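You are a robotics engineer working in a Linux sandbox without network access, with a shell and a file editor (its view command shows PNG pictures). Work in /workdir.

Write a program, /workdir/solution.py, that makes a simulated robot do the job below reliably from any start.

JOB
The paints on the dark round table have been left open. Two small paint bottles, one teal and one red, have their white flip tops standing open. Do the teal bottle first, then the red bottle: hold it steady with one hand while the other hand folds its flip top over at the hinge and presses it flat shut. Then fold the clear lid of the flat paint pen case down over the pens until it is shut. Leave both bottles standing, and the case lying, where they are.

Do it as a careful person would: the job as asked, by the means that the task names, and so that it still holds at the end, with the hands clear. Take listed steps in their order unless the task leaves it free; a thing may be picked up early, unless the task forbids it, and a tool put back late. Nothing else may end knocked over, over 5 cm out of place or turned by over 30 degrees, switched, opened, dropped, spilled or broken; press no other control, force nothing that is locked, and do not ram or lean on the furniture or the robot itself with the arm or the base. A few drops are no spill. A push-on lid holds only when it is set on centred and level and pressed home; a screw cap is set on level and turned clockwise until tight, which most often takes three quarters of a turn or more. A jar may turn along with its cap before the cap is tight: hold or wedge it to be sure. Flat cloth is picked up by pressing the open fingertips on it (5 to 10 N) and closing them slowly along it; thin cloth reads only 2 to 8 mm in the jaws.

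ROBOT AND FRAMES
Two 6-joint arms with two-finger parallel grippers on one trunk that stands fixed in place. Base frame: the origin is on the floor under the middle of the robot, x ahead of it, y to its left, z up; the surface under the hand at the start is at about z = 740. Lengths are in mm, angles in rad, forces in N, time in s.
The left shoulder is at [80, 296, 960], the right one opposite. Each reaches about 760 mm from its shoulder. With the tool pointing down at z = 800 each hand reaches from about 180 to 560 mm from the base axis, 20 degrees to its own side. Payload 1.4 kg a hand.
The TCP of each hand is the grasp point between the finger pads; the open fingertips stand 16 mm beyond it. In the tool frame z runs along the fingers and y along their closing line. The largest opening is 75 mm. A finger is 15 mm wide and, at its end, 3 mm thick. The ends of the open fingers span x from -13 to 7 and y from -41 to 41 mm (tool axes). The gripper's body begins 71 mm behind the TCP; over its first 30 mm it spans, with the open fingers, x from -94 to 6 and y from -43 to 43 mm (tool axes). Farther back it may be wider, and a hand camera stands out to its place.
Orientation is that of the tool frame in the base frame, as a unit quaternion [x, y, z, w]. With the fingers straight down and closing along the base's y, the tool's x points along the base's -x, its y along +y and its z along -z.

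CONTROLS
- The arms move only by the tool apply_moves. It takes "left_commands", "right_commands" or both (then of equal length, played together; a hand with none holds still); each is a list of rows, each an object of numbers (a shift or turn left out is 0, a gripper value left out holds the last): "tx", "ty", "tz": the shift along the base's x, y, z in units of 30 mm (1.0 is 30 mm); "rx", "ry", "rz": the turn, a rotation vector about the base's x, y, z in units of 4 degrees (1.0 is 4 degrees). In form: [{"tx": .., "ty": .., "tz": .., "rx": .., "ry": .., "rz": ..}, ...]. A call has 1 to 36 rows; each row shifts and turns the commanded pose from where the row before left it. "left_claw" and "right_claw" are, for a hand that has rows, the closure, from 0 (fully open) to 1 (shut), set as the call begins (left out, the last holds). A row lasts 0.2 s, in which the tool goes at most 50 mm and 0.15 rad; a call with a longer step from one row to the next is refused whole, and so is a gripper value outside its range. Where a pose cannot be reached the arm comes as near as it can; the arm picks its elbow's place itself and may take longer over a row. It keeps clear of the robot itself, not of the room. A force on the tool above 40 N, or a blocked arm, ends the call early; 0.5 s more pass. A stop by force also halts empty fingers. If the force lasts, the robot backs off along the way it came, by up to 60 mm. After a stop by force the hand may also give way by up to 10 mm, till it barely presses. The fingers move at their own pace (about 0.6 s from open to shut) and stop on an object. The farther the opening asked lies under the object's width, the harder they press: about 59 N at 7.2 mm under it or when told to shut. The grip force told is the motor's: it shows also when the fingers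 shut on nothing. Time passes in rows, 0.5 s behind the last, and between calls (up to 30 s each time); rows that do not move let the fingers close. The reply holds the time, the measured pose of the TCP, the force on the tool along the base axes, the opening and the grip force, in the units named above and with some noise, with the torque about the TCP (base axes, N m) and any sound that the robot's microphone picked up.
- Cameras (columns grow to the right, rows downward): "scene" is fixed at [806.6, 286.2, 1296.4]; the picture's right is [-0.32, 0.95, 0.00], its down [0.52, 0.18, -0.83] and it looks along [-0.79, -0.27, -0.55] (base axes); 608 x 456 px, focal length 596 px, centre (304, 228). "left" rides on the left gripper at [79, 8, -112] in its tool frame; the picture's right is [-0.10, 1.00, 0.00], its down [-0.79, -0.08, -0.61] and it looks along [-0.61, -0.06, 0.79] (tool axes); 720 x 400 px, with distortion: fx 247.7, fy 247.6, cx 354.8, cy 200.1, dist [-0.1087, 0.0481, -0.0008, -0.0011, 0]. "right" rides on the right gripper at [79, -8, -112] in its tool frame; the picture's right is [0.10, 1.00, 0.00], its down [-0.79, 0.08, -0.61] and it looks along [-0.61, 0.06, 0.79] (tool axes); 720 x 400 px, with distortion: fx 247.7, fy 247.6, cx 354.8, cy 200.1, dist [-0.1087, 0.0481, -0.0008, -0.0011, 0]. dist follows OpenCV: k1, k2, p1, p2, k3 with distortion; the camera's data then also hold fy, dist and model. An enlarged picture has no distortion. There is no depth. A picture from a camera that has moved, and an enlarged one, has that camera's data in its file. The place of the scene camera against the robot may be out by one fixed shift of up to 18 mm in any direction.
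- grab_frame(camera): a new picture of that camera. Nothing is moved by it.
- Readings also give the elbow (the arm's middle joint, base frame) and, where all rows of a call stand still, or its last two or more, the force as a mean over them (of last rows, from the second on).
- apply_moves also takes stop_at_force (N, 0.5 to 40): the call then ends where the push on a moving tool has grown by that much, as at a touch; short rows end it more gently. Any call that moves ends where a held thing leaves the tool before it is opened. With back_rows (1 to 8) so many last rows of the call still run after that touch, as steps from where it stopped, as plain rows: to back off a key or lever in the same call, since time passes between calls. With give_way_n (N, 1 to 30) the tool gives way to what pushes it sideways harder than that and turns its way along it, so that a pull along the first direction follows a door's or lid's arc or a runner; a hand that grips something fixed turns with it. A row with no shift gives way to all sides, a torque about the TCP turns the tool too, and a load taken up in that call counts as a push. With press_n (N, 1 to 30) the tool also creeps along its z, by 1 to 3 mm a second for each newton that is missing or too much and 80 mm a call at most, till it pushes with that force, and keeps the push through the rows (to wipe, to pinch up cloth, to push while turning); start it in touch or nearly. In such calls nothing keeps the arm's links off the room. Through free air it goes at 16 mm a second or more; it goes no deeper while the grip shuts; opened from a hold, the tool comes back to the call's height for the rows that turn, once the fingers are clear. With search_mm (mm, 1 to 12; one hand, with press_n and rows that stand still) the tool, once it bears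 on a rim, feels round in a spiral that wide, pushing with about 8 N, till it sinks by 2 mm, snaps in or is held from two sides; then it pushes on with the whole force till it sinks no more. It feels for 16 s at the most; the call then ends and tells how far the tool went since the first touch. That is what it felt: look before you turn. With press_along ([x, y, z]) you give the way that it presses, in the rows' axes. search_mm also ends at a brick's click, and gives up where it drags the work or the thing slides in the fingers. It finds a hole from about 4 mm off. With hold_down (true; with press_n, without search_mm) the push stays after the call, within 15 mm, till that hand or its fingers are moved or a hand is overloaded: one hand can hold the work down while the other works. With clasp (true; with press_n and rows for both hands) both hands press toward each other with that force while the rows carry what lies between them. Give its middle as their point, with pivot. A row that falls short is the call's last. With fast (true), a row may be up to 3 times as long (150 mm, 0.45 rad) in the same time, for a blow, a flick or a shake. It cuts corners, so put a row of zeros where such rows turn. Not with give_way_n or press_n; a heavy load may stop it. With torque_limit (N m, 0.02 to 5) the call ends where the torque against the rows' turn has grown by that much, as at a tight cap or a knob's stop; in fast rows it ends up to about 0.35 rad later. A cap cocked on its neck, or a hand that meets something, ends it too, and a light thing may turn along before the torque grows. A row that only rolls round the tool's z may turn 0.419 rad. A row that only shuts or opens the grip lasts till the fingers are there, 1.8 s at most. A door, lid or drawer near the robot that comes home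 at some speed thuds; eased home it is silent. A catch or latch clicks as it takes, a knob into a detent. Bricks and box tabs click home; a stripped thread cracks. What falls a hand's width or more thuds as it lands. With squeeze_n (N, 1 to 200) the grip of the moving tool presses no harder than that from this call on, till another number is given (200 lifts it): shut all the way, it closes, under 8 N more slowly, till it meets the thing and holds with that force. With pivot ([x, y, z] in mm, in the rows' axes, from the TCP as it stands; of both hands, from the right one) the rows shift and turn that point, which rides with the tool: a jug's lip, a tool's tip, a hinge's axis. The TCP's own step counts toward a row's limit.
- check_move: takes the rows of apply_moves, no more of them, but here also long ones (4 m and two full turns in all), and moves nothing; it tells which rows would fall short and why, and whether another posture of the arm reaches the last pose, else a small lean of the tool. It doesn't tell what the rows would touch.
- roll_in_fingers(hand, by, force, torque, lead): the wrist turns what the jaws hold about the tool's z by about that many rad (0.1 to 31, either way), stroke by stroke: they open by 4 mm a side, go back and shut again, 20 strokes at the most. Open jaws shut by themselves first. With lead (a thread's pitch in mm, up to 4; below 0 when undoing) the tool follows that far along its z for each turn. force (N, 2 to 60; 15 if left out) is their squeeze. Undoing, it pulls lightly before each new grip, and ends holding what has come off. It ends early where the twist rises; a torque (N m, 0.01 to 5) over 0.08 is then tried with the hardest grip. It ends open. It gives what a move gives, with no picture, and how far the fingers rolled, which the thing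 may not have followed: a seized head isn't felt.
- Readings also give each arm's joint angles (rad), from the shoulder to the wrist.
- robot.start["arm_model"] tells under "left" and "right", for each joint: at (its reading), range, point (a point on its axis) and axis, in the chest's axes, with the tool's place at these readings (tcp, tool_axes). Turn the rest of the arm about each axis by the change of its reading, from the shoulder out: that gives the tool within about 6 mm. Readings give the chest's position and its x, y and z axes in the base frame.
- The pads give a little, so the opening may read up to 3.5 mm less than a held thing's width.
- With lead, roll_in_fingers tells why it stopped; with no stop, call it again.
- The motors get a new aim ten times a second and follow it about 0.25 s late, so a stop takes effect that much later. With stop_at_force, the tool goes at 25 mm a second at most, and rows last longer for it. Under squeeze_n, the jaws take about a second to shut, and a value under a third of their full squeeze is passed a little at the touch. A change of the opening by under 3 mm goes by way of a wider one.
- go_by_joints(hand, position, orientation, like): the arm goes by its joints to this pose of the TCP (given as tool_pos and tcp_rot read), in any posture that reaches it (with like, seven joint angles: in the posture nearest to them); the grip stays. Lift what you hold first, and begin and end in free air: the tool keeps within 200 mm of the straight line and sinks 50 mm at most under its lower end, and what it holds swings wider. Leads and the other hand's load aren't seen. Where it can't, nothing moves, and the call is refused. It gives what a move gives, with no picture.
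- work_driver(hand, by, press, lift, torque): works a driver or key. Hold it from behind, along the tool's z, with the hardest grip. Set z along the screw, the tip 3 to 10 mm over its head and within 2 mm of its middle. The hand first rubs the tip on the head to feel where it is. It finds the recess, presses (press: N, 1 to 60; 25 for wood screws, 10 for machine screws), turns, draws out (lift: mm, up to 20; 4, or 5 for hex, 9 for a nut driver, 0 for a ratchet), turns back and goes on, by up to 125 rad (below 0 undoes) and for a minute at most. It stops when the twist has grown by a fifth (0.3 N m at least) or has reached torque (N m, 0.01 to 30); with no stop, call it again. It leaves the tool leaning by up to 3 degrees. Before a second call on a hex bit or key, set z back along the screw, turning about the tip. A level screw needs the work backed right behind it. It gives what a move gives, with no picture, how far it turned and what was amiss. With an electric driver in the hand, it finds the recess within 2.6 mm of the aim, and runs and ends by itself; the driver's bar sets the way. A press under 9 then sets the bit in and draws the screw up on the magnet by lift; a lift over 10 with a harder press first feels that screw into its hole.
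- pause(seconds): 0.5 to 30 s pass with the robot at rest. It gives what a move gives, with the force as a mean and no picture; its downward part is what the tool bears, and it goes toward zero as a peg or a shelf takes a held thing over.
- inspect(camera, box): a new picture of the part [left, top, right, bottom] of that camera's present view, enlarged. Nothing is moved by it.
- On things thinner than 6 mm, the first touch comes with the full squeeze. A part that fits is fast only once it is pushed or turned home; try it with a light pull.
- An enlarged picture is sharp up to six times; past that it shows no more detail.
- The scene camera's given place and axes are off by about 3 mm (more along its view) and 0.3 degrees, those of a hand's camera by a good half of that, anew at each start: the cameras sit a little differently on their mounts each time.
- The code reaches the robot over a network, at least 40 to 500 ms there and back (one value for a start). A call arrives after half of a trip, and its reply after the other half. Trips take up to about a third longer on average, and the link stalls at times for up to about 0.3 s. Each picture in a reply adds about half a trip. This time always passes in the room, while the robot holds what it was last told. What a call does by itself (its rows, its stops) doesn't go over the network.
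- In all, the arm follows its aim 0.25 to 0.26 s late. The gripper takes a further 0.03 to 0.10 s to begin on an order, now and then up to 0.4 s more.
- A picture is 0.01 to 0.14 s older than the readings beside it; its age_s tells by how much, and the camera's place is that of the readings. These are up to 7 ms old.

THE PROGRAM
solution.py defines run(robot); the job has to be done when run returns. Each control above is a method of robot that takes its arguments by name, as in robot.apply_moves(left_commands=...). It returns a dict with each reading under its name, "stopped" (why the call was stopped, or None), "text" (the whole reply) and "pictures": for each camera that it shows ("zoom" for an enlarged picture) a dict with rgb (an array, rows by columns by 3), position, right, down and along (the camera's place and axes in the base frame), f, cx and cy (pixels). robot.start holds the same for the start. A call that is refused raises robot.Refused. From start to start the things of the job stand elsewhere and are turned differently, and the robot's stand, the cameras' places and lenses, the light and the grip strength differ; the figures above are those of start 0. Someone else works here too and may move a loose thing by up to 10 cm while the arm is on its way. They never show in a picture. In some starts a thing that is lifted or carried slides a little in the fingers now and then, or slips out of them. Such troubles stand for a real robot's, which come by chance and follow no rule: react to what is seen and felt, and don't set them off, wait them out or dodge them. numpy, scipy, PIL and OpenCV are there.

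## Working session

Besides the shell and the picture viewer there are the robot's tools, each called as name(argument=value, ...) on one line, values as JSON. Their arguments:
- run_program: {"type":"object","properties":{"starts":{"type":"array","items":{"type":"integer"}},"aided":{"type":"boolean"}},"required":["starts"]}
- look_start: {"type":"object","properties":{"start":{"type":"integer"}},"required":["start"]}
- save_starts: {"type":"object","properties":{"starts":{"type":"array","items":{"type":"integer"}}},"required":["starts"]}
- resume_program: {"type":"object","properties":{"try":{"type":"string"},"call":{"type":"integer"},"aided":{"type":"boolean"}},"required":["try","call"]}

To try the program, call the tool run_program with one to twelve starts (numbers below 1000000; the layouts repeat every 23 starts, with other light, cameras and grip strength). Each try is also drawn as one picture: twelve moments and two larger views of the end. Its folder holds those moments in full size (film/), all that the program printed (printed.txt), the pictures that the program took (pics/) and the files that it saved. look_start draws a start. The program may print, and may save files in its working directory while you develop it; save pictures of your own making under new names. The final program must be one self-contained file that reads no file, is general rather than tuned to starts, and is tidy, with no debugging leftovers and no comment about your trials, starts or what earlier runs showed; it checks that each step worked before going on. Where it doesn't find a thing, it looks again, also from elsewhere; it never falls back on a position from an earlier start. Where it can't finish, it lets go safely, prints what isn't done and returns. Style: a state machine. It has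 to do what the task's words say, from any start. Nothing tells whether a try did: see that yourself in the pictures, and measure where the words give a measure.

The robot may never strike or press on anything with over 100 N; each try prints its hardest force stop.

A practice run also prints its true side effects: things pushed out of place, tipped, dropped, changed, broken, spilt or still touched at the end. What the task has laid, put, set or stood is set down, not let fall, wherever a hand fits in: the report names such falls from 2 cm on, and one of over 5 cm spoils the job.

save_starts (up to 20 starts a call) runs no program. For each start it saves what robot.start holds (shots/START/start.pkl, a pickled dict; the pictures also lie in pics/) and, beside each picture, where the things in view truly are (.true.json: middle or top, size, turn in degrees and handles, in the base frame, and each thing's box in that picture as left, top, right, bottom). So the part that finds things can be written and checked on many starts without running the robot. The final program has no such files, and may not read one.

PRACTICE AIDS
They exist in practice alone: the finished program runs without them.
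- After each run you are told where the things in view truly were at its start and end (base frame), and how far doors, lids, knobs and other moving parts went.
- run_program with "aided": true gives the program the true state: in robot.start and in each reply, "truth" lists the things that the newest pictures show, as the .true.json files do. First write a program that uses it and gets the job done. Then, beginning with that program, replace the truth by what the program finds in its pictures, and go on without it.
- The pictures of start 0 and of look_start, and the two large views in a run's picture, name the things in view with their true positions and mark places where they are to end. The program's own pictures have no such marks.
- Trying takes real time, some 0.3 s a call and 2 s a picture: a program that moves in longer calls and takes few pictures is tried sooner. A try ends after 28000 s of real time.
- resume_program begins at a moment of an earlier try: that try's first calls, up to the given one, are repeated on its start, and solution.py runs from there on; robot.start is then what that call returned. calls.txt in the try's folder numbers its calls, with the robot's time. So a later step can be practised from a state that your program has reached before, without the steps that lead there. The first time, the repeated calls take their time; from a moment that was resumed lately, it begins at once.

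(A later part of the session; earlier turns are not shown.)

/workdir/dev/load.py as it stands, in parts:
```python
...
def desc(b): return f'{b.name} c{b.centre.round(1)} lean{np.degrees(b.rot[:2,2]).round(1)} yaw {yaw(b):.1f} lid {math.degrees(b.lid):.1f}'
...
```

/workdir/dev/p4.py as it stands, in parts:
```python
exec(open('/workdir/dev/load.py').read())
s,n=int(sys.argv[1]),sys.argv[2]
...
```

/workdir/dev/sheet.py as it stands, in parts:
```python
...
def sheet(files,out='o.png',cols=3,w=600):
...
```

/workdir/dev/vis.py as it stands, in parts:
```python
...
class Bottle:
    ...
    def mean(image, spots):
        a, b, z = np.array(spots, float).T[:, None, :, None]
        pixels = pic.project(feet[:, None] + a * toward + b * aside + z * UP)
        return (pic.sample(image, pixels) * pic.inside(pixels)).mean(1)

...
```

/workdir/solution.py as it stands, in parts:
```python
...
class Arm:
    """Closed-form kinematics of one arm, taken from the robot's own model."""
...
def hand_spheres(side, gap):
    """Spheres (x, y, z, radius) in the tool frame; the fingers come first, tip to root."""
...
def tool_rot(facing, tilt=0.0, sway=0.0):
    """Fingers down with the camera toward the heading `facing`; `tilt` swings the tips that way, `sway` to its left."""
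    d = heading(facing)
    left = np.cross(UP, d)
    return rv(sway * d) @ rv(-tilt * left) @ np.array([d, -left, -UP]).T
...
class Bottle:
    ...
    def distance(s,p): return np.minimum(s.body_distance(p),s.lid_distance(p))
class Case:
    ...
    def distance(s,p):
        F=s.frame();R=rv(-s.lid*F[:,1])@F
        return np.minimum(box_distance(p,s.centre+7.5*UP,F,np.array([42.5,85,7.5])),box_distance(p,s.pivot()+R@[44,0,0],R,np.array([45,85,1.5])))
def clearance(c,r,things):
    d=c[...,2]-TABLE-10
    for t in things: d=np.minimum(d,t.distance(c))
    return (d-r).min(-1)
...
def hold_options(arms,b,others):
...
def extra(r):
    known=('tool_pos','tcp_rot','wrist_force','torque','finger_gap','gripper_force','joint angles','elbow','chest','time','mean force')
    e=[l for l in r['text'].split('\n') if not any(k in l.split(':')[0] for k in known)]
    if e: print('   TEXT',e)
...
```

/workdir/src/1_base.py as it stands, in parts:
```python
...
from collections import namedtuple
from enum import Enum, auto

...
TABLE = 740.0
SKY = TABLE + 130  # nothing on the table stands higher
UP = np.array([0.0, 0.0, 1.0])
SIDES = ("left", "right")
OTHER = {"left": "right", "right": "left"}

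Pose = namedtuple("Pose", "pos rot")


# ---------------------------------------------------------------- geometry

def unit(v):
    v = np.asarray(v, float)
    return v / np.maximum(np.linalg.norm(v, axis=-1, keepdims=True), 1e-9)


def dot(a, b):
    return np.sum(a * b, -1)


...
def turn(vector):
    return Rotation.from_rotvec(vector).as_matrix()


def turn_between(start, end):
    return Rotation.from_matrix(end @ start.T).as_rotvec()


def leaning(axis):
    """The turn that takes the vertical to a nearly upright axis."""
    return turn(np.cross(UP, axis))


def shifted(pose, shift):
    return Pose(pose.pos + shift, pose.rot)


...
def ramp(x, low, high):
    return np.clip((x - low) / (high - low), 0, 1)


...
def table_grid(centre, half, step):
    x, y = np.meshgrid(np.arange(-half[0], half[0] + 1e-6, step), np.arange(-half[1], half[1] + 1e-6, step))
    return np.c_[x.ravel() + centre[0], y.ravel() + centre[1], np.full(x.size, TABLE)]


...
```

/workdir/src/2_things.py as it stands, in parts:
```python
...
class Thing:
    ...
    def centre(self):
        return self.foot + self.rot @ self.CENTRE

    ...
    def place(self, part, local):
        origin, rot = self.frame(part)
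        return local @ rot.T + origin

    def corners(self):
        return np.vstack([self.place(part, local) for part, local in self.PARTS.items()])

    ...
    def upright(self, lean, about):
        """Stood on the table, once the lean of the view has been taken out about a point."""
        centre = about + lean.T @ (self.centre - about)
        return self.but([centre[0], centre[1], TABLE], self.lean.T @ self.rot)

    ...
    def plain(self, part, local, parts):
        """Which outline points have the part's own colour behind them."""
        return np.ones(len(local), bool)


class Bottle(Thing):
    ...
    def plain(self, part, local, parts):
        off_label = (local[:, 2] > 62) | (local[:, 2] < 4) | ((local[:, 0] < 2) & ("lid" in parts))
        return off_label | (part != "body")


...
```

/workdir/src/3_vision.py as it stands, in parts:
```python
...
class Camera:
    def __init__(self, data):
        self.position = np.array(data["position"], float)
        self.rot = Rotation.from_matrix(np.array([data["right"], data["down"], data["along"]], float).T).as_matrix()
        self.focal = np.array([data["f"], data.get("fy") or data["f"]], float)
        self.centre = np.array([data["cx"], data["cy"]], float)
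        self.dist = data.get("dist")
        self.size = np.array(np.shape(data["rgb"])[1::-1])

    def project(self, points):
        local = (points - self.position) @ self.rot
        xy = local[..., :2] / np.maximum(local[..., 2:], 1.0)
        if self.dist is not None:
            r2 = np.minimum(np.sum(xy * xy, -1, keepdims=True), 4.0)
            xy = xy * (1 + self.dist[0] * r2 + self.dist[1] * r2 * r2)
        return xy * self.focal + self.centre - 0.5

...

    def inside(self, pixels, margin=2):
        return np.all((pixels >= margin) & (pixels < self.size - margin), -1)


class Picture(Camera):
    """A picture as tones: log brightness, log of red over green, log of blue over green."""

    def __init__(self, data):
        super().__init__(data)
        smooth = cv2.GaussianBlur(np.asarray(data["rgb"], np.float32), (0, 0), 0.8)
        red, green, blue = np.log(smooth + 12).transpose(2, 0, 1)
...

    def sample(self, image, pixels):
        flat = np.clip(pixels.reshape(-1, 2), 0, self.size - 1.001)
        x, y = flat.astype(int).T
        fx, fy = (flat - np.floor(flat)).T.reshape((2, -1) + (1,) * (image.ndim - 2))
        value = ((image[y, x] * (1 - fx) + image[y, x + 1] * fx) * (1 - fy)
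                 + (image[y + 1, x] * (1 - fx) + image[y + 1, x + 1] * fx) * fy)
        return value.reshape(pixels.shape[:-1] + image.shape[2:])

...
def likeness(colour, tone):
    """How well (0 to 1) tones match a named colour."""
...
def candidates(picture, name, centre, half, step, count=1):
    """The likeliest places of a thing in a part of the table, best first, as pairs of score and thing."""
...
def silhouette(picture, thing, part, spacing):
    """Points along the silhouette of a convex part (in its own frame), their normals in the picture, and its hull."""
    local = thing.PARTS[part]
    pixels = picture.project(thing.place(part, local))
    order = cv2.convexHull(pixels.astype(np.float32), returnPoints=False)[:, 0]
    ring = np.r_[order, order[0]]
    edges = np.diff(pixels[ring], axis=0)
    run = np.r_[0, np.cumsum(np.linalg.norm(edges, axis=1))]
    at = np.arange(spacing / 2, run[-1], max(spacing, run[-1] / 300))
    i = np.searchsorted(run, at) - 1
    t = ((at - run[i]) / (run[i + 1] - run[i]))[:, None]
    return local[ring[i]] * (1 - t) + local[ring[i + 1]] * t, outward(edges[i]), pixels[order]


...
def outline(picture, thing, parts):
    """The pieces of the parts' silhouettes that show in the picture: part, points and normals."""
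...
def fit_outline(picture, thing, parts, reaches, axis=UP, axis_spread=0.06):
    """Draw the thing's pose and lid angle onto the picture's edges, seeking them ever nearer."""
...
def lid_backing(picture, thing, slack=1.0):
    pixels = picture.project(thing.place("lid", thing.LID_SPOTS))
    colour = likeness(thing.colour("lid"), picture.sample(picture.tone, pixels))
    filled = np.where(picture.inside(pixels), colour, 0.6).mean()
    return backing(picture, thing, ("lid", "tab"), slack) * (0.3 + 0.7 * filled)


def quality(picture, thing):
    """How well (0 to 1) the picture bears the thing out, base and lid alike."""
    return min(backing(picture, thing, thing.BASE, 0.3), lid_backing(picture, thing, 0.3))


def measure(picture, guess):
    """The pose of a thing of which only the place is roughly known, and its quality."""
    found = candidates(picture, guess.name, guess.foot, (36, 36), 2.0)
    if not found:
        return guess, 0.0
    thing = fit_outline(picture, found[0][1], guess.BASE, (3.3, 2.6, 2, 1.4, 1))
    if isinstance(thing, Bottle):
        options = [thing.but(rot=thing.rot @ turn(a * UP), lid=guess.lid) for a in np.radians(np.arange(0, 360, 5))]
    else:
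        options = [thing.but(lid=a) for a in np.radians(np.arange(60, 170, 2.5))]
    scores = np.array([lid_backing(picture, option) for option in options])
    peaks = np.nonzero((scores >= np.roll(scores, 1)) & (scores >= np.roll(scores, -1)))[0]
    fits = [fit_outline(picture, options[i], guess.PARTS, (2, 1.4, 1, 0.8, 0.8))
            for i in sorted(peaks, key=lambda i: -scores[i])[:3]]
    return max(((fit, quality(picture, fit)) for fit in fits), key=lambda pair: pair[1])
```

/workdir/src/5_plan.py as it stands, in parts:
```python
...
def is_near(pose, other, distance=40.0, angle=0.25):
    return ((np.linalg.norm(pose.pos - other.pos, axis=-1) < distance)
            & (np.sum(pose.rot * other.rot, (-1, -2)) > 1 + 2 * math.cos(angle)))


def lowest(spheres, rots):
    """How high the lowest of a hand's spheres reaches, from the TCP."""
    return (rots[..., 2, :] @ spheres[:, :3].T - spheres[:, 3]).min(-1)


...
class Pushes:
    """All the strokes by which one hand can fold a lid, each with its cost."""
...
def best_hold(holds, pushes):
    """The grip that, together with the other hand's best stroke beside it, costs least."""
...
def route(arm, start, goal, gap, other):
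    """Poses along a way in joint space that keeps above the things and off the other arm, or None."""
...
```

```bash
cd /workdir
python - <<'E'
s=open('/workdir/src/3_vision.py').read()
s=s.replace('''    def inside(self, pixels, margin=2):
        return np.all((pixels >= margin) & (pixels < self.size - margin), -1)
''','''    def inside(self, pixels, margin=2):
        return np.all((pixels >= margin) & (pixels < self.size - margin), -1)

    def box_round(self, points):
        """The part of the view, of the picture's own shape, that holds the points."""
        pixels = np.clip(self.project(points), 0, self.size)
        size = self.size * np.clip(np.max(np.ptp(pixels, axis=0) / self.size), 1 / 6, 1)
        corner = np.clip((pixels.min(0) + pixels.max(0) - size) / 2, 0, self.size - size)
        return [int(value) for value in np.r_[corner, corner + size]]
''')
s=s.replace('''    def __init__(self, data):
        super().__init__(data)
        smooth''','''    def __init__(self, data, bodies=()):
        super().__init__(data)
        self.bodies = bodies
        smooth''')
s=s.replace('''    def sample(self, image, pixels):''','''    def shows(self, points):
        """Which points are in view and not behind one of the robot's arms."""
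        shown, rays = self.inside(self.project(points), 4), points - self.position
        for body in self.bodies:
            centres = body.centres - self.position
            reach = unit(rays) @ centres.T
            between = (reach > 25) & (reach < np.linalg.norm(rays, axis=1)[:, None])
            shown &= ~np.any(between & (dot(centres, centres) - reach ** 2 < body.radii ** 2), 1)
        return shown

    def sample(self, image, pixels):''')
s=s.replace('''        pixels = picture.project(thing.place(part, local))
        keep = picture.inside(pixels, 4) & thing.plain(part, local, parts)
''','''        points = thing.place(part, local)
        pixels, keep = picture.project(points), picture.shows(points) & thing.plain(part, local, parts)
''')
s=s.replace('''    pixels = picture.project(thing.place("lid", thing.LID_SPOTS))
    colour = likeness(thing.colour("lid"), picture.sample(picture.tone, pixels))
    filled = np.where(picture.inside(pixels), colour, 0.6).mean()
''','''    spots = thing.place("lid", thing.LID_SPOTS)
    colour = likeness(thing.colour("lid"), picture.sample(picture.tone, picture.project(spots)))
    filled = np.where(picture.shows(spots), colour, 0.6).mean()
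''')
i=s.index('def measure(picture, guess):')
s=s[:i]+'''def best_fit(picture, options, reaches, axis=UP, axis_spread=0.06):
    """Of several starts, the fit that the picture bears out best, and its quality."""
    fits = [fit_outline(picture, option, option.PARTS, reaches, axis, axis_spread) for option in options]
    return max(((fit, quality(picture, fit)) for fit in fits), key=lambda pair: pair[1])


def measure(picture, guess):
    """The pose of a thing of which only the place is roughly known, and its quality."""
    found = candidates(picture, guess.name, guess.foot, (40, 40), 2.0)
    if not found:
        return guess, 0.0
    thing = fit_outline(picture, found[0][1], guess.BASE, (3.3, 2.6, 2, 1.4, 1))
    if isinstance(thing, Bottle):
        options = [thing.but(rot=thing.rot @ turn(a * UP), lid=guess.lid) for a in np.radians(np.arange(0, 360, 5))]
    else:
        options = [thing.but(lid=a) for a in np.radians(np.arange(0, 170, 2.5))]
    scores = np.array([lid_backing(picture, option) for option in options])
    peaks = np.nonzero((scores >= np.roll(scores, 1)) & (scores >= np.roll(scores, -1)))[0]
    return best_fit(picture, [options[i] for i in sorted(peaks, key=lambda i: -scores[i])[:3]], (2, 1.4, 1, 0.8, 0.8))


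def track(picture, last):
    """The pose of a thing that was measured a moment ago from nearby, and its quality."""
    axis = last.rot[:, 2]
    thing, fit = best_fit(picture, [last], (4, 3, 2, 1.4, 1, 0.8), axis, 0.02)
    return (thing, fit) if fit > 0.6 else max((thing, fit), measure(picture, last), key=lambda pair: pair[1])


def track_lid(picture, last):
    """The same for a thing whose lid may since have moved to any angle."""
    options = [last.but(lid=a) for a in np.radians(np.arange(0, 121, 15))]
    return best_fit(picture, options, (4, 3, 2, 1.4, 1, 0.8), last.rot[:, 2], 0.02)


def clutter_map(picture):
    """1 where the picture is clearly lighter than the dark table top, else 0."""
    pixels = picture.project(table_grid(*WORK_AREA, 10))
    table = np.percentile(picture.sample(picture.tone, pixels[picture.inside(pixels)])[:, 0], 35)
    return ramp(picture.tone[..., 0] - table, 0.35, 0.7)


'''
open('/workdir/src/3_vision.py','w').write(s)
s=open('/workdir/src/1_base.py').read()
s=s.replace("UP = np.array([0.0, 0.0, 1.0])\n","WORK_AREA = (420, 0), (220, 360)  # the middle and the half sides of the part of the table that the hands can work on\nUP = np.array([0.0, 0.0, 1.0])\n")
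s=s.replace('''Pose = namedtuple("Pose", "pos rot")
''','''Pose = namedtuple("Pose", "pos rot")


class Setback(Exception):
    """A step did not go as it should."""
''')
open('/workdir/src/1_base.py','w').write(s)
E
cat > src/6_rig.py <<'E'
# ---------------------------------------------------------------- moving and looking

class Rig:
    """The robot's controls in terms of poses.  The arms are soft, so their commanded poses are kept track of."""

    def __init__(self, robot):
        self.robot, self.reading = robot, robot.start
        self.arms = {side: Arm(robot.start, side) for side in SIDES}
        self.command = {side: self.pose(side) for side in SIDES}
        self.first_pose = dict(self.command)

    def pose(self, side):
        return Pose(np.array(self.reading[f"{side}_tool_pos"], float),
                    Rotation.from_quat(self.reading[f"{side}_tcp_rot"]).as_matrix())

    def gap(self, side):
        return self.reading[f"{side}_finger_gap"]

    def body(self, side):
        return self.arms[side].body(self.pose(side), self.gap(side))

    def play(self, side, poses, step=30.0, gap=None, rest=0, pressing=False, **options):
        """Command the hand through the poses, `step` mm a row at most; tells whether a click was heard."""
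        rows, last, clicked = [], self.command[side], False
        for pose in poses:
            shift, twist = pose.pos - last.pos, turn_between(last.rot, pose.rot)
            count = int(max(np.linalg.norm(shift) / step, np.linalg.norm(twist) / 0.13)) + 1
            values = np.r_[shift / 30, np.degrees(twist) / 4] / count
            rows += [dict(zip(("tx", "ty", "tz", "rx", "ry", "rz"), values.tolist()))] * count
            last = pose
        rows += [{"tx": 0.0}] * rest
        if gap is not None:
            options[f"{side}_claw"] = 1 - gap / 75
        for first in range(0, len(rows), 36):
            try:
                self.reading = self.robot.apply_moves(**{f"{side}_commands": rows[first:first + 36]}, **options)
            except self.robot.Refused as refusal:
                self.lose_track(side, f"a move was refused: {refusal}")
            if self.reading["stopped"]:
                self.lose_track(side, f"a move was stopped: {self.reading['stopped']}")
            clicked |= "click" in str(self.reading.get("heard"))
        self.command[side] = last
        if not pressing and not is_near(self.pose(side), last, 32, 0.2):
            self.lose_track(side, "a hand did not get where it was sent")
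        return clicked

    def lose_track(self, side, reason):
        self.command[side] = self.pose(side)
        raise Setback(reason)

    def reach(self, side, goal, step=8.0, tolerance=1.5, tries=3):
        """Go straight to a pose, and make up for the arm's sag and friction by its readings."""
        clicked = False
        for _ in range(tries):
            miss = goal.pos - self.pose(side).pos
            clicked |= self.play(side, [Pose(self.command[side].pos + miss, goal.rot)], step)
            if np.linalg.norm(goal.pos - self.pose(side).pos) < tolerance:
                break
        return clicked

    def travel(self, side, goal, gap):
        """Go to a pose high over the table."""
        if is_near(self.command[side], goal, 3, 0.02) and abs(self.gap(side) - gap) < 5:
            return
        way = route(self.arms[side], self.command[side], goal, max(gap, self.gap(side)), self.body(OTHER[side]))
        if way is None:
            raise Setback("one arm is in the other's way")
        self.play(side, way, gap=gap, rest=1)

    def rise(self, side):
        """Lift the hand straight up till it is clear of the things."""
        now = self.pose(side)
        missing = SKY + 10 - now.pos[2] - lowest(hand_spheres(self.gap(side)), now.rot)
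        if missing > 15:
            self.play(side, [shifted(now, missing * UP)], 15)

    def grab(self, camera):
        data = self.robot.grab_frame(camera=camera)["pictures"][camera]
        return Picture(data, [self.body(side) for side in SIDES])

    def zoom(self, camera, thing, slack):
        """An enlarged picture of a thing, with `slack` mm of room around it."""
        points = (thing.corners()[::3, None] + slack * np.r_[np.eye(3)[:2], -np.eye(3)[:2], [UP / 2, -UP / 2]]).reshape(-1, 3)
        if camera in SIDES:
            now, first = self.pose(camera), self.first_pose[camera]
            points = (points - now.pos) @ now.rot @ first.rot.T + first.pos
        part = Camera(self.robot.start["pictures"][camera]).box_round(points)
        return Picture(self.robot.inspect(camera=camera, box=part)["pictures"]["zoom"], [self.body(side) for side in SIDES])


E
cat > src/7_job.py <<'E'
# ---------------------------------------------------------------- the job

NAMES = {"teal": "the teal bottle's flip top", "red": "the red bottle's flip top", "case": "the pen case's lid"}
TRUSTED, SHUT = 0.42, math.radians(7)
ATTEMPTS, PLANS, STROKES = 5, 5, 3

# Poses of the left hand, mirrored for the right one: TCP, then facing and tilt in degrees.
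PARKED = ((250, 330, 1000), 180, -12)
LOOKOUTS = (((270, 150, 990), 180, -12), ((330, 290, 960), 130, -25), ((230, 70, 950), 190, -30), ((430, 230, 960), 90, -15))


def station(side, place):
    (x, y, z), facing, tilt = place
    sign = 1 if side == "left" else -1
    return Pose(np.array([x, sign * y, z], float), tool_rot(math.radians(sign * facing), math.radians(tilt)))


def first(way):
    return Pose(way.pos[0], way.rot[0])


class State(Enum):
    SURVEY = auto()
    REACH = auto()
    GRIP = auto()
    AIM = auto()
    FOLD = auto()
    CHECK = auto()
    RELEASE = auto()
    RECOVER = auto()
    END = auto()


class Job:
    """The state machine.  Each state is a method that returns the next state; a Setback leads to RECOVER."""

    def __init__(self, robot):
        self.rig = Rig(robot)
        self.todo = list(NAMES)
        self.things = {}  # where the things stand on the table
        self.seen = {}  # the thing being worked on, as each camera last saw it
        self.clutter = lambda points: 0
        self.hold = self.push = self.trouble = None
        self.clicked = False
        self.attempts = self.plans = self.strokes = 0

    def run(self):
        steps = {State.SURVEY: self.survey, State.REACH: self.reach, State.GRIP: self.grip, State.AIM: self.aim,
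                 State.FOLD: self.fold, State.CHECK: self.check, State.RELEASE: self.release, State.RECOVER: self.recover}
        state = State.SURVEY
        while state is not State.END:
            try:
                state = steps[state]()
            except Setback as setback:
                self.trouble, state = setback, State.RECOVER
        if self.todo:
            print(f"Not done: {', '.join(NAMES[name] for name in self.todo)} not shut; {self.trouble}.")
        else:
            print("Both flip tops and the pen case are shut.")

    @property
    def name(self):
        return self.todo[0]

    @property
    def thing(self):
        return self.things[self.name]

    @property
    def others(self):
        return [thing for name, thing in self.things.items() if name != self.name]

    def approach(self):
        """The state in which the work on the next thing begins."""
        self.hold = self.push = None
        self.plans = self.strokes = 0
        if not self.todo:
            return State.END
        if self.name not in self.things:
            return State.SURVEY
        return State.AIM if self.name == "case" else State.REACH

    # ------------------------------------------------------------ looking

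    def find(self, camera, picture, name):
        """A thing as this camera sees it, or None."""
        known = self.things.get(name)
        for _, guess in candidates(picture, name, *WORK_AREA, 4.0, 3):
            thing, fit = measure(self.rig.zoom(camera, guess, 28), guess.but(lid=known.lid) if known else guess)
            if fit > TRUSTED:
                return thing
        return None

    def observe(self, camera, names):
        """Look for the named things with one camera and note where they stand; returns the names that were missed."""
        picture = self.rig.grab(camera)
        found = {name: thing for name in names if (thing := self.find(camera, picture, name))}
        if found:
            self.note(camera, found)
            lean, anchor = self.lean_of(found), next(iter(found))
            seen, placed, light = found[anchor].centre, self.things[anchor].centre, clutter_map(picture)
            self.clutter = lambda points: picture.share(light, seen + (points + TABLE * UP * 0 - placed) @ lean.T)
        return [name for name in names if name not in found]

    @staticmethod
    def lean_of(found):
        return leaning(unit(np.sum([thing.rot[:, 2] for thing in found.values()], 0)))

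    def note(self, camera, found):
        """Take the things over as a camera saw them, without the lean that the error of its pose gives them."""
        for name, thing in found.items():
            about = self.rig.pose(camera).pos if camera in SIDES else thing.centre
            self.things[name] = thing.upright(self.lean_of(found), about)
        if self.name in found:
            self.seen[camera] = found[self.name]

    def neighbours(self):
        return [other.name for other in self.others if other.distance(self.thing.corners()).min() < 130]

    def look_closer(self, side):
        """Measure the thing again with a hand that has come nearer to it."""
        last = self.seen[side]
        thing, fit = track(self.rig.zoom(side, last, 14), last)
        if fit < TRUSTED or np.linalg.norm(thing.centre - last.centre) > 20:
            raise Setback(f"{NAMES[self.name]} is no longer where it was seen")
        self.seen[side] = thing

    def as_seen(self, side, way):
        """The poses that this hand must read in order to stand to the thing as the way was planned."""
        seen = self.seen[side]
        points = seen.centre + (way.pos - self.thing.centre) @ seen.lean.T
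        for share in (1, 0.7, 0.4, 0):
            poses = Pose(points, turn(share * np.cross(UP, seen.rot[:, 2])) @ way.rot)
            if self.rig.arms[side].body(poses, 0).room.min() > 0.03:
                break
        return [Pose(*pose) for pose in zip(*poses)]

    # ------------------------------------------------------------ planning

    def pushes(self, side):
        return Pushes(self.rig.arms[side], side, self.rig.pose(side), self.thing, self.others)

    def count_plan(self, plan):
        self.plans += 1
        if plan is None or self.plans > PLANS:
            raise Setback(f"the hands found no way to {NAMES[self.name]}")
        return plan

    def park(self, side):
        self.rig.rise(side)
        self.rig.travel(side, station(side, PARKED), 0)

    # ------------------------------------------------------------ the states

    def survey(self):
        """Find the things, from ever other places till all are found."""
        missing = list(NAMES)
        for i in range(len(LOOKOUTS)):
            for side in sorted(SIDES, key=lambda side: -abs(self.rig.pose(side).pos[1])):
                self.rig.travel(side, station(side, LOOKOUTS[(self.attempts + i) % len(LOOKOUTS)]), 0)
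            for camera in SIDES + ("scene",):
                missing = self.observe(camera, missing)
                if not missing:
                    return self.approach()
        if self.name in missing:
            raise Setback(f"{NAMES[self.name]} was not found")
        return self.approach()

    def reach(self):
        """Bring the holding hand over the bottle, till the plan made from there needs no other place."""
        rig = self.rig
        holds = [hold for side in SIDES
                 for hold in hold_options(rig.arms[side], side, rig.pose(side), self.thing, self.others, self.clutter)]
        last, self.hold = self.hold, self.count_plan(best_hold(holds, {side: self.pushes(side) for side in SIDES}))
        side = self.hold.side
        if last and last.side == side and is_near(rig.pose(side), first(self.hold.way)):
            return State.GRIP
        self.park(OTHER[side])
        rig.travel(side, first(self.hold.way), OPENING)
        if self.name in self.observe(side, [self.name] + self.neighbours()):
            raise Setback(f"{NAMES[self.name]} is no longer where it was seen")
        return State.REACH

    def grip(self):
        """Bring the open fingers round the bottle by sight, and shut them gently."""
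        rig, side = self.rig, self.hold.side
        for index, tries in ((0, 1), (2, 2), (4, 3)):
            rig.reach(side, self.as_seen(side, self.hold.way)[index], 10, 2.0, tries)
            if index:
                self.look_closer(side)
        goal = self.as_seen(side, self.hold.way)[-1]
        if not is_near(rig.pose(side), goal, 3):
            rig.reach(side, goal, 5, 2.0)
        rig.play(side, [Pose((rig.pose(side).pos + rig.command[side].pos) / 2, goal.rot)], gap=0, rest=7, squeeze_n=20)
        if abs(rig.gap(side) - HELD_GAP) > 5:
            raise Setback(f"the fingers did not get hold of the {self.name} bottle")
        self.look_closer(side)
        self.note(side, {self.name: self.seen[side]})
        self.plans = 0
        return State.AIM

    def aim(self):
        """Bring the shut fingers of the free hand over the lid, till the plan made from there needs no other place."""
        rig = self.rig
        if self.hold:
            options = [self.pushes(OTHER[self.hold.side]).best(rig.body(self.hold.side))]
        else:
            options = [self.pushes(side).best(rig.arms[OTHER[side]].body(station(OTHER[side], PARKED), 0)) for side in SIDES]
        best = min(filter(None, options), key=lambda push: push.cost, default=None)
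        last, self.push = self.push, self.count_plan(best)
        side = self.push.side
        if last and last.side == side and is_near(rig.pose(side), first(self.push.way), angle=0.12):
            return State.FOLD
        if not self.hold:
            self.park(OTHER[side])
        rig.travel(side, first(self.push.way), 0)
        if self.name in self.observe(side, [self.name] + ([] if self.hold else self.neighbours())):
            raise Setback(f"{NAMES[self.name]} is no longer where it was seen")
        return State.AIM

    def fold(self):
        """Come down behind the lid, sweep it over its hinge, press it home, and lift off straight."""
        rig, side = self.rig, self.push.side
        start = rig.pose(side)
        _, above, behind, *sweep = self.as_seen(side, self.push.way)
        rig.reach(side, above, 10, 2.0)
        rig.reach(side, behind, 6, 2.5, 2)
        self.clicked = False
        for pose in sweep:
            self.clicked |= rig.reach(side, pose, 5, tries=1)
        for _ in range(6):
            latched = self.clicked
            miss = np.clip(sweep[-1].pos - rig.pose(side).pos, -3, 3) * [0.5, 0.5, 0]
            self.clicked |= rig.play(side, [shifted(rig.command[side], miss - 6 * UP)], 3, pressing=True)
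            if latched:
                break
        rig.play(side, [Pose(rig.pose(side).pos + 30 * UP, above.rot)], 10)
        rig.play(side, [Pose(np.r_[rig.command[side].pos[:2], start.pos[2]], above.rot), start], 15, rest=1)
        self.strokes += 1
        return State.CHECK

    def check(self):
        """A lid is shut if it clicked and is not seen ajar, or if it is clearly seen to lie flat."""
        side = self.push.side
        thing, fit = track_lid(self.rig.zoom(side, self.seen[side], 16), self.seen[side])
        seen_flat, seen_ajar = fit > TRUSTED and thing.lid < SHUT, fit > TRUSTED and thing.lid > 2 * SHUT
        if (self.clicked and not seen_ajar) or (seen_flat and self.strokes > 1):
            self.things[self.name] = self.thing.but(lid=0.0)
            return State.RELEASE
        if fit > TRUSTED:
            self.note(side, {self.name: thing})
        if fit <= TRUSTED or self.strokes >= STROKES:
            raise Setback(f"{NAMES[self.name]} did not stay shut")
        self.plans = 0
        return State.AIM

    def release(self):
        """Take the hands away, and see that the bottle still stands with its top shut."""
        self.park(self.push.side)
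        if self.hold:
            side = self.hold.side
            self.let_go(side)
            last = self.seen[side].but(lid=0.0)
            thing, fit = track_lid(self.rig.zoom(side, last, 16), last)
            if fit > TRUSTED and thing.lid > 2 * SHUT:
                self.note(side, {self.name: thing})
                raise Setback(f"{NAMES[self.name]} did not stay shut")
            self.park(side)
        self.todo.pop(0)
        self.attempts = 0
        return self.approach()

    def let_go(self, side):
        """Open the holding hand and draw it back the way it came."""
        rig = self.rig
        rig.play(side, [], gap=OPENING, rest=5)
        now = rig.pose(side)
        if clearance(rig.body(side), SKY - 25) < 0:
            rig.play(side, [shifted(now, -45 * now.rot[:, 2]), Pose(first(self.hold.way).pos, now.rot)], 10, rest=1)

    def recover(self):
        """Get both hands clear, the free one first, and look afresh if there is an attempt left."""
        holder = self.hold.side if self.hold else None
        for side in sorted(SIDES, key=lambda side: side == holder):
            for move in (self.let_go, self.park) if side == holder else (self.park,):
                with suppress(Setback):
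                    move(side)
        self.hold = self.push = None
        self.attempts += 1
        return State.SURVEY if self.attempts < ATTEMPTS else State.END


def run(robot):
    Job(robot).run()
E
sed -i 's/^from enum import Enum, auto/from contextlib import suppress\nfrom enum import Enum, auto/' src/1_base.py
python - <<'E'
s=open('/workdir/src/7_job.py').read()
s=s.replace("(points + TABLE * UP * 0 - placed)","(points - placed)")
open('/workdir/src/7_job.py','w').write(s)
E
cat > build.sh <<'E'
#!/bin/bash
# ./build.sh [dbg [extra.py]] : concatenates src/*.py into solution.py
cd /workdir
python - "$@" <<'P'
import glob,sys
s='\n\n\n'.join(open(f).read().strip('\n') for f in sorted(glob.glob('src/*.py')))+'\n'
if len(sys.argv)>1:
    for f in ['dev/dbg.py']+sys.argv[2:]: s+='\n\n'+open(f).read()
open('solution.py','w').write(s);compile(s,'solution.py','exec');print(len(s.split('\n')),'lines')
P
E
chmod +x build.sh
cat > dev/dbg.py <<'E'
# ---- debugging tail (never in the final file)
import pickle as _pk, time as _tm
_S={'n':0,'rig':None,'t0':_tm.time()}
def _yaw(b): return math.degrees(math.atan2(b.rot[1,0],b.rot[0,0]))
def _desc(b): return f'{b.name} c{b.centre.round(1)} lean{np.degrees(b.rot[:2,2]).round(1)} yaw {_yaw(b):.1f} lid {math.degrees(b.lid):.1f}'
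def _ang(R): return f'{"UP" if R[2,0]>0 else "DN"} f{math.degrees(math.atan2(R[1,0],R[0,0])):.0f} tilt{math.degrees(math.acos(min(1,-R[2,2]))):.0f}'
_pi=Picture.__init__
def _pinit(self,data,bodies=()):
    _pi(self,data,bodies);self.data=data
Picture.__init__=_pinit
def _save(kind,picture,guess,out):
    _S['n']+=1;d=dict(picture.data);d['rgb']=cv2.imencode('.png',np.asarray(d['rgb']))[1]
    t=lambda b:(b.name,b.foot,b.rot,b.lid)
    _pk.dump(dict(kind=kind,data=d,bodies=[tuple(b) for b in picture.bodies],guess=t(guess),out=t(out[0]),q=out[1],cam=_S.get('cam'),state=_S.get('state')),open(f'm{_S["n"]:03d}.pkl','wb'))
    print(f'    m{_S["n"]:03d} {kind} {_S.get("cam")} q{out[1]:.2f} {_desc(out[0])} moved {np.linalg.norm(out[0].centre-guess.centre):.1f}')
def _wrapfit(name):
    f=globals()[name]
    def g(picture,guess):
        depth=_S.get('depth',0);_S['depth']=depth+1
        out=f(picture,guess);_S['depth']=depth
        if not depth: _save(name,picture,guess,out)
        return out
    globals()[name]=g
for _n in('measure','track','track_lid'): _wrapfit(_n)
_z=Rig.zoom
def _zoom(self,camera,*a):
    _S['cam']=camera;return _z(self,camera,*a)
Rig.zoom=_zoom
_p=Rig.play
def _play(self,side,poses,*a,**k):
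    try: return _p(self,side,poses,*a,**k)
    finally:
        r=self.reading;c=self.command[side];p=self.pose(side)
        known=('tool_pos','tcp_rot','wrist_force','torque','finger_gap','gripper_force','joint angles','elbow','chest','time','mean force','joints allow','truth')
        e=[l[:200] for l in r['text'].split('\n') if l and not any(w in l.split(':')[0] for w in known)]
        print(f'      {side[0]} t{r["time"]} at {p.pos.round(1)} lag {(p.pos-c.pos).round(1)} {np.degrees(np.linalg.norm(turn_between(c.rot,p.rot))):.1f}deg F{r[side+"_wrist_force"]} gap {self.gap(side)}',e or '')
Rig.play=_play
def _wrapstate(name):
    f=getattr(Job,name)
    def g(self):
        _S['state']=name
        print(f'{name.upper()} {self.todo[:1]} real {_tm.time()-_S["t0"]:.0f}s', f'TROUBLE {self.trouble}' if name=='recover' else '')
        try: return f(self)
        finally:
            if name=='reach' and self.hold: print(f'  hold {self.hold.side} {_ang(self.hold.way.rot[0])} h{self.hold.way.pos[-1,2]-TABLE:.0f} cost {self.hold.cost:.0f}')
            if name=='aim' and self.push: print(f'  push {self.push.side} {_ang(self.push.way.rot[0])} cost {self.push.cost:.0f}')
            if name in('survey','reach','aim'):
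                for b in self.things.values(): print('  world',_desc(b))
    setattr(Job,name,g)
for _n in('survey','reach','grip','aim','fold','check','release','recover'): _wrapstate(_n)
E
cat >> dev/load.py <<'E'
def loadm(f):
    d=pickle.load(open(f,'rb'));d['data']['rgb']=cv2.imdecode(d['data']['rgb'],1)
    mk=lambda t:(Case if t[0]=='case' else Bottle)(*t)
    d['guess'],d['out']=mk(d['guess']),mk(d['out']);d['pic']=Picture(d['data'],[Body(*b) for b in d['bodies']]);return d
def drawm(d,things):
    pic=d['pic'];im=np.array(d['data']['rgb']).copy()
    for b in things:
      for part,local,normal in outline(pic,b,b.PARTS):
        for u in pic.project(b.place(part,local)): cv2.circle(im,(int(u[0]*8),int(u[1]*8)),10,(0,255,0) if part not in b.BASE else (255,0,255),-1,cv2.LINE_AA,3)
    return im[:,:,::-1].copy()
E
cat > dev/ms.py <<'E'
# python dev/ms.py cols w [-r] files : sheet of saved measurements (-r recomputes)
exec(open('/workdir/dev/load.py').read())
A=sys.argv[3:];re_=A[0]=='-r';A=A[re_:];L=[]
for i,f in enumerate(A):
    d=loadm(f);b,q=globals()[d['kind']](d['pic'],d['guess']) if re_ else (d['out'],d['q'])
    im=drawm(d,[b]);cv2.putText(im,f'{d["kind"]} {d["cam"]} {b.name} q{q:.2f} lid{math.degrees(b.lid):.0f}',(5,im.shape[0]-10),0,0.8,(0,255,255),2)
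    p='/tmp/ms/'+f.split('/')[-2]+'_'+f.split('/')[-1][:-4]+'.png';os.makedirs('/tmp/ms',exist_ok=True);cv2.imwrite(p,im);L.append(p)
    if re_: print(f,f'{d["q"]:.2f}->{q:.2f}',desc(b))
sheet(L,cols=int(sys.argv[1]),w=int(sys.argv[2]))
E
./build.sh dbg
```

```text
1186 lines
```

run_program(starts=[22])

```text
start 22: the program ran to its end; ended at 452 s after 168 calls; force stops 0; side effects: none; picture: runs/009_start22/film.png
truly, at the start (base frame, mm): paint bottle middle [430.0, 50.0, 788.0], turned 180.0 degrees; paint bottle flip top middle [430.0, 30.0, 850.0], turned to 110.0 degrees (shut 0.0, open 150.0); paint bottle middle [358.0, -180.0, 788.0], turned 72.0 degrees; paint bottle flip top middle [339.0, -174.0, 850.0], turned to 110.0 degrees (shut 0.0, open 150.0); paint pen case lid middle [314.0, -54.0, 793.0], turned to 120.0 degrees (shut 0.0, open 170.0); paint pen middle [309.0, -20.0, 749.0], turned -172.0 degrees; paint pen middle [307.0, -8.0, 749.0], turned -172.0 degrees; paint pen middle [306.0, 4.0, 749.0], turned -172.0 degrees; paint pen middle [304.0, 16.0, 749.0], turned -172.0 degrees; stencil pad middle [281.0, 352.0, 742.0], turned -167.0 degrees; paint pen case middle [305.0, 10.0, 747.0], turned -172.0 degrees; lettering booklet middle [297.0, 311.0, 752.0], turned -109.0 degrees; paint pen middle [302.0, 27.0, 749.0], turned -172.0 degrees; paint pen middle [300.0, 39.0, 749.0], turned -172.0 degrees; paint palette middle [505.0, -179.0, 746.0], turned 180.0 degrees; alphabet pad middle [337.0, 261.0, 747.0], turned -127.0 degrees
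truly, at the end (base frame, mm): paint bottle middle [426.0, 51.0, 788.0], turned -180.0 degrees; paint bottle flip top middle [426.0, 52.0, 840.0], turned to -0.0 degrees (shut 0.0, open 150.0); paint bottle middle [358.0, -180.0, 788.0], turned 72.0 degrees; paint bottle flip top middle [339.0, -174.0, 850.0], turned to 110.0 degrees (shut 0.0, open 150.0); paint pen case lid middle [314.0, -54.0, 793.0], turned to 120.0 degrees (shut 0.0, open 170.0); lettering booklet middle [297.0, 311.0, 752.0], turned -109.0 degrees; stencil pad middle [281.0, 352.0, 742.0], turned -167.0 degrees; alphabet pad middle [337.0, 261.0, 747.0], turned -127.0 degrees; black tape weaving middle [473.0, 348.0, 742.0], turned -85.0 degrees; wooden tag middle [465.0, 526.0, 746.0], turned -159.0 degrees; paint pen middle [300.0, 39.0, 749.0], turned -172.0 degrees; paint palette middle [505.0, -179.0, 746.0], turned 180.0 degrees; wooden tag middle [465.0, 526.0, 742.0], turned -139.0 degrees; paint pen middle [302.0, 27.0, 749.0], turned -172.0 degrees; paint pen middle [309.0, -20.0, 749.0], turned -172.0 degrees; paint pen middle [304.0, 16.0, 749.0], turned -172.0 degrees
truly, parts that move: paint bottle flip top turns from 0 (shut) to 150 (open) degrees: 110 at the start, 110 to 110 on the way, 110 at the end; paint bottle flip top turns from 0 (shut) to 150 (open) degrees: 110 at the start, 110 to 110 on the way, 110 at the end; paint pen case lid turns from 0 (shut) to 170 (open) degrees: 120 at the start, 120 to 120 on the way, 120 at the end; paint bottle flip top turns from 0 (shut) to 150 (open) degrees: -0 at the start, -0 to -0 on the way, -0 at the end; paint bottle flip top turns from 0 (shut) to 150 (open) degrees: 110 at the start, 110 to 110 on the way, 110 at the end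; paint bottle flip top turns from 0 (shut) to 150 (open) degrees: 110 at the start, -0 to 110 on the way, -0 at the end; paint bottle flip top turns from 0 (shut) to 150 (open) degrees: 54 at the start, -0 to 54 on the way, -0 at the end; paint bottle flip top turns from 0 (shut) to 150 (open) degrees: -0 at the start, -0 to -0 on the way, -0 at the end
2.6 1.5 4.6] 1.0deg F[0.4, 0.7, 1.4] gap 63.8 
    m050 track left q0.66 teal c[430.3  49.8 830.7] lean[ 3.5 -0.3] yaw 153.3 lid 19.6 moved 2.7
      l t402.3 at [427.3  50.8 794.4] lag [ 0.7 -0.6  2.3] 0.5deg F[0.2, 0.4, 0.5] gap 63.8 
      l t403.4 at [426.4  51.8 794.9] lag [-2.1 -1.6  0.4] 0.1deg F[-4.1, -0.3, 0.9] gap 63.8 
      l t404.6 at [430.1  52.8 798.7] lag [-1.2 -1.7  2.3] 0.3deg F[-3.2, -0.3, 1.2] gap 63.8 
      l t407.1 at [429.8  52.1 799.7] lag [-0.9 -1.5  2.2] 0.2deg F[0.2, 1.1, -0.1] gap 34.0 
    m051 track left q0.63 teal c[430.5  51.6 830.5] lean[ 3.5 -0.6] yaw 146.1 lid 19.6 moved 1.8
AIM ['teal'] real 894s 
      r t415.4 at [429.3  -3.9 895.7] lag [-1.4 -1.1 -0.6] 0.7deg F[-2.4, -0.9, 0.3] gap 0.3 
    m052 measure right q0.77 teal c[431.9  56.4 832.7] lean[-0.2 -0.9] yaw -65.6 lid 20.2 moved 5.6
  push right UP f110 tilt27 cost 22
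  world teal c[431.7  55.3 837. ] lean[-0. -0.] yaw -65.6 lid 20.2
  world red c[ 360.2 -173.8  837. ] lean[0. 0.] yaw -18.4 lid 109.8
  world case c[308.6   5.6 755. ] lean[0. 0.] yaw 98.9 lid 121.3
AIM ['teal'] real 917s 
      r t429.1 at [372.1  60.9 896.3] lag [-1.6 -0.6  0.4] 0.7deg F[-0.7, -3.0, 1.1] gap 0.3 
    m053 measure right q0.69 teal c[421.8  53.1 833.1] lean[-0.9 -2.2] yaw -100.0 lid 18.1 moved 5.3
  push right UP f-40 tilt33 cost 53
  world teal c[420.8  50.6 837. ] lean[-0. -0.] yaw -100.0 lid 18.1
  world red c[ 360.2 -173.8  837. ] lean[0. 0.] yaw -18.4 lid 109.8
  world case c[308.6   5.6 755. ] lean[0. 0.] yaw 98.9 lid 121.3
AIM ['teal'] real 945s 
  push right UP f-40 tilt33 cost 53
  world teal c[420.8  50.6 837. ] lean[-0. -0.] yaw -100.0 lid 18.1
  world red c[ 360.2 -173.8  837. ] lean[0. 0.] yaw -18.4 lid 109.8
  world case c[308.6   5.6 755. ] lean[0. 0.] yaw 98.9 lid 121.3
RECOVER ['teal'] real 945s TROUBLE the hands found no way to the teal bottle's flip top
      r t437.9 at [ 252.2 -330.6 1000.2] lag [ 2.2 -0.6  0.2] 0.7deg F[2.4, 0.5, 1.6] gap 0.3 
      l t440.1 at [430.2  52.7 799.6] lag [-0.5 -0.9  2.1] 0.2deg F[0.6, 0.0, 0.3] gap 64.3 
      l t444.3 at [449.6 110.6 909.4] lag [-2.1 -3.  -6.3] 1.4deg F[-0.4, -0.4, -1.7] gap 64.3 
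      l t445.5 at [447.7 109.8 919.1] lag [-1.9 -0.8 -7.3] 0.9deg F[-1.2, 0.5, -1.8] gap 64.3 
      l t452.2 at [ 250.   329.2 1001.2] lag [ 0.  -0.8  1.2] 0.3deg F[2.6, -1.3, 1.6] gap 0.1 
Not done: the teal bottle's flip top, the red bottle's flip top, the pen case's lid not shut; the hands found no way to the teal bottle's flip top.
```

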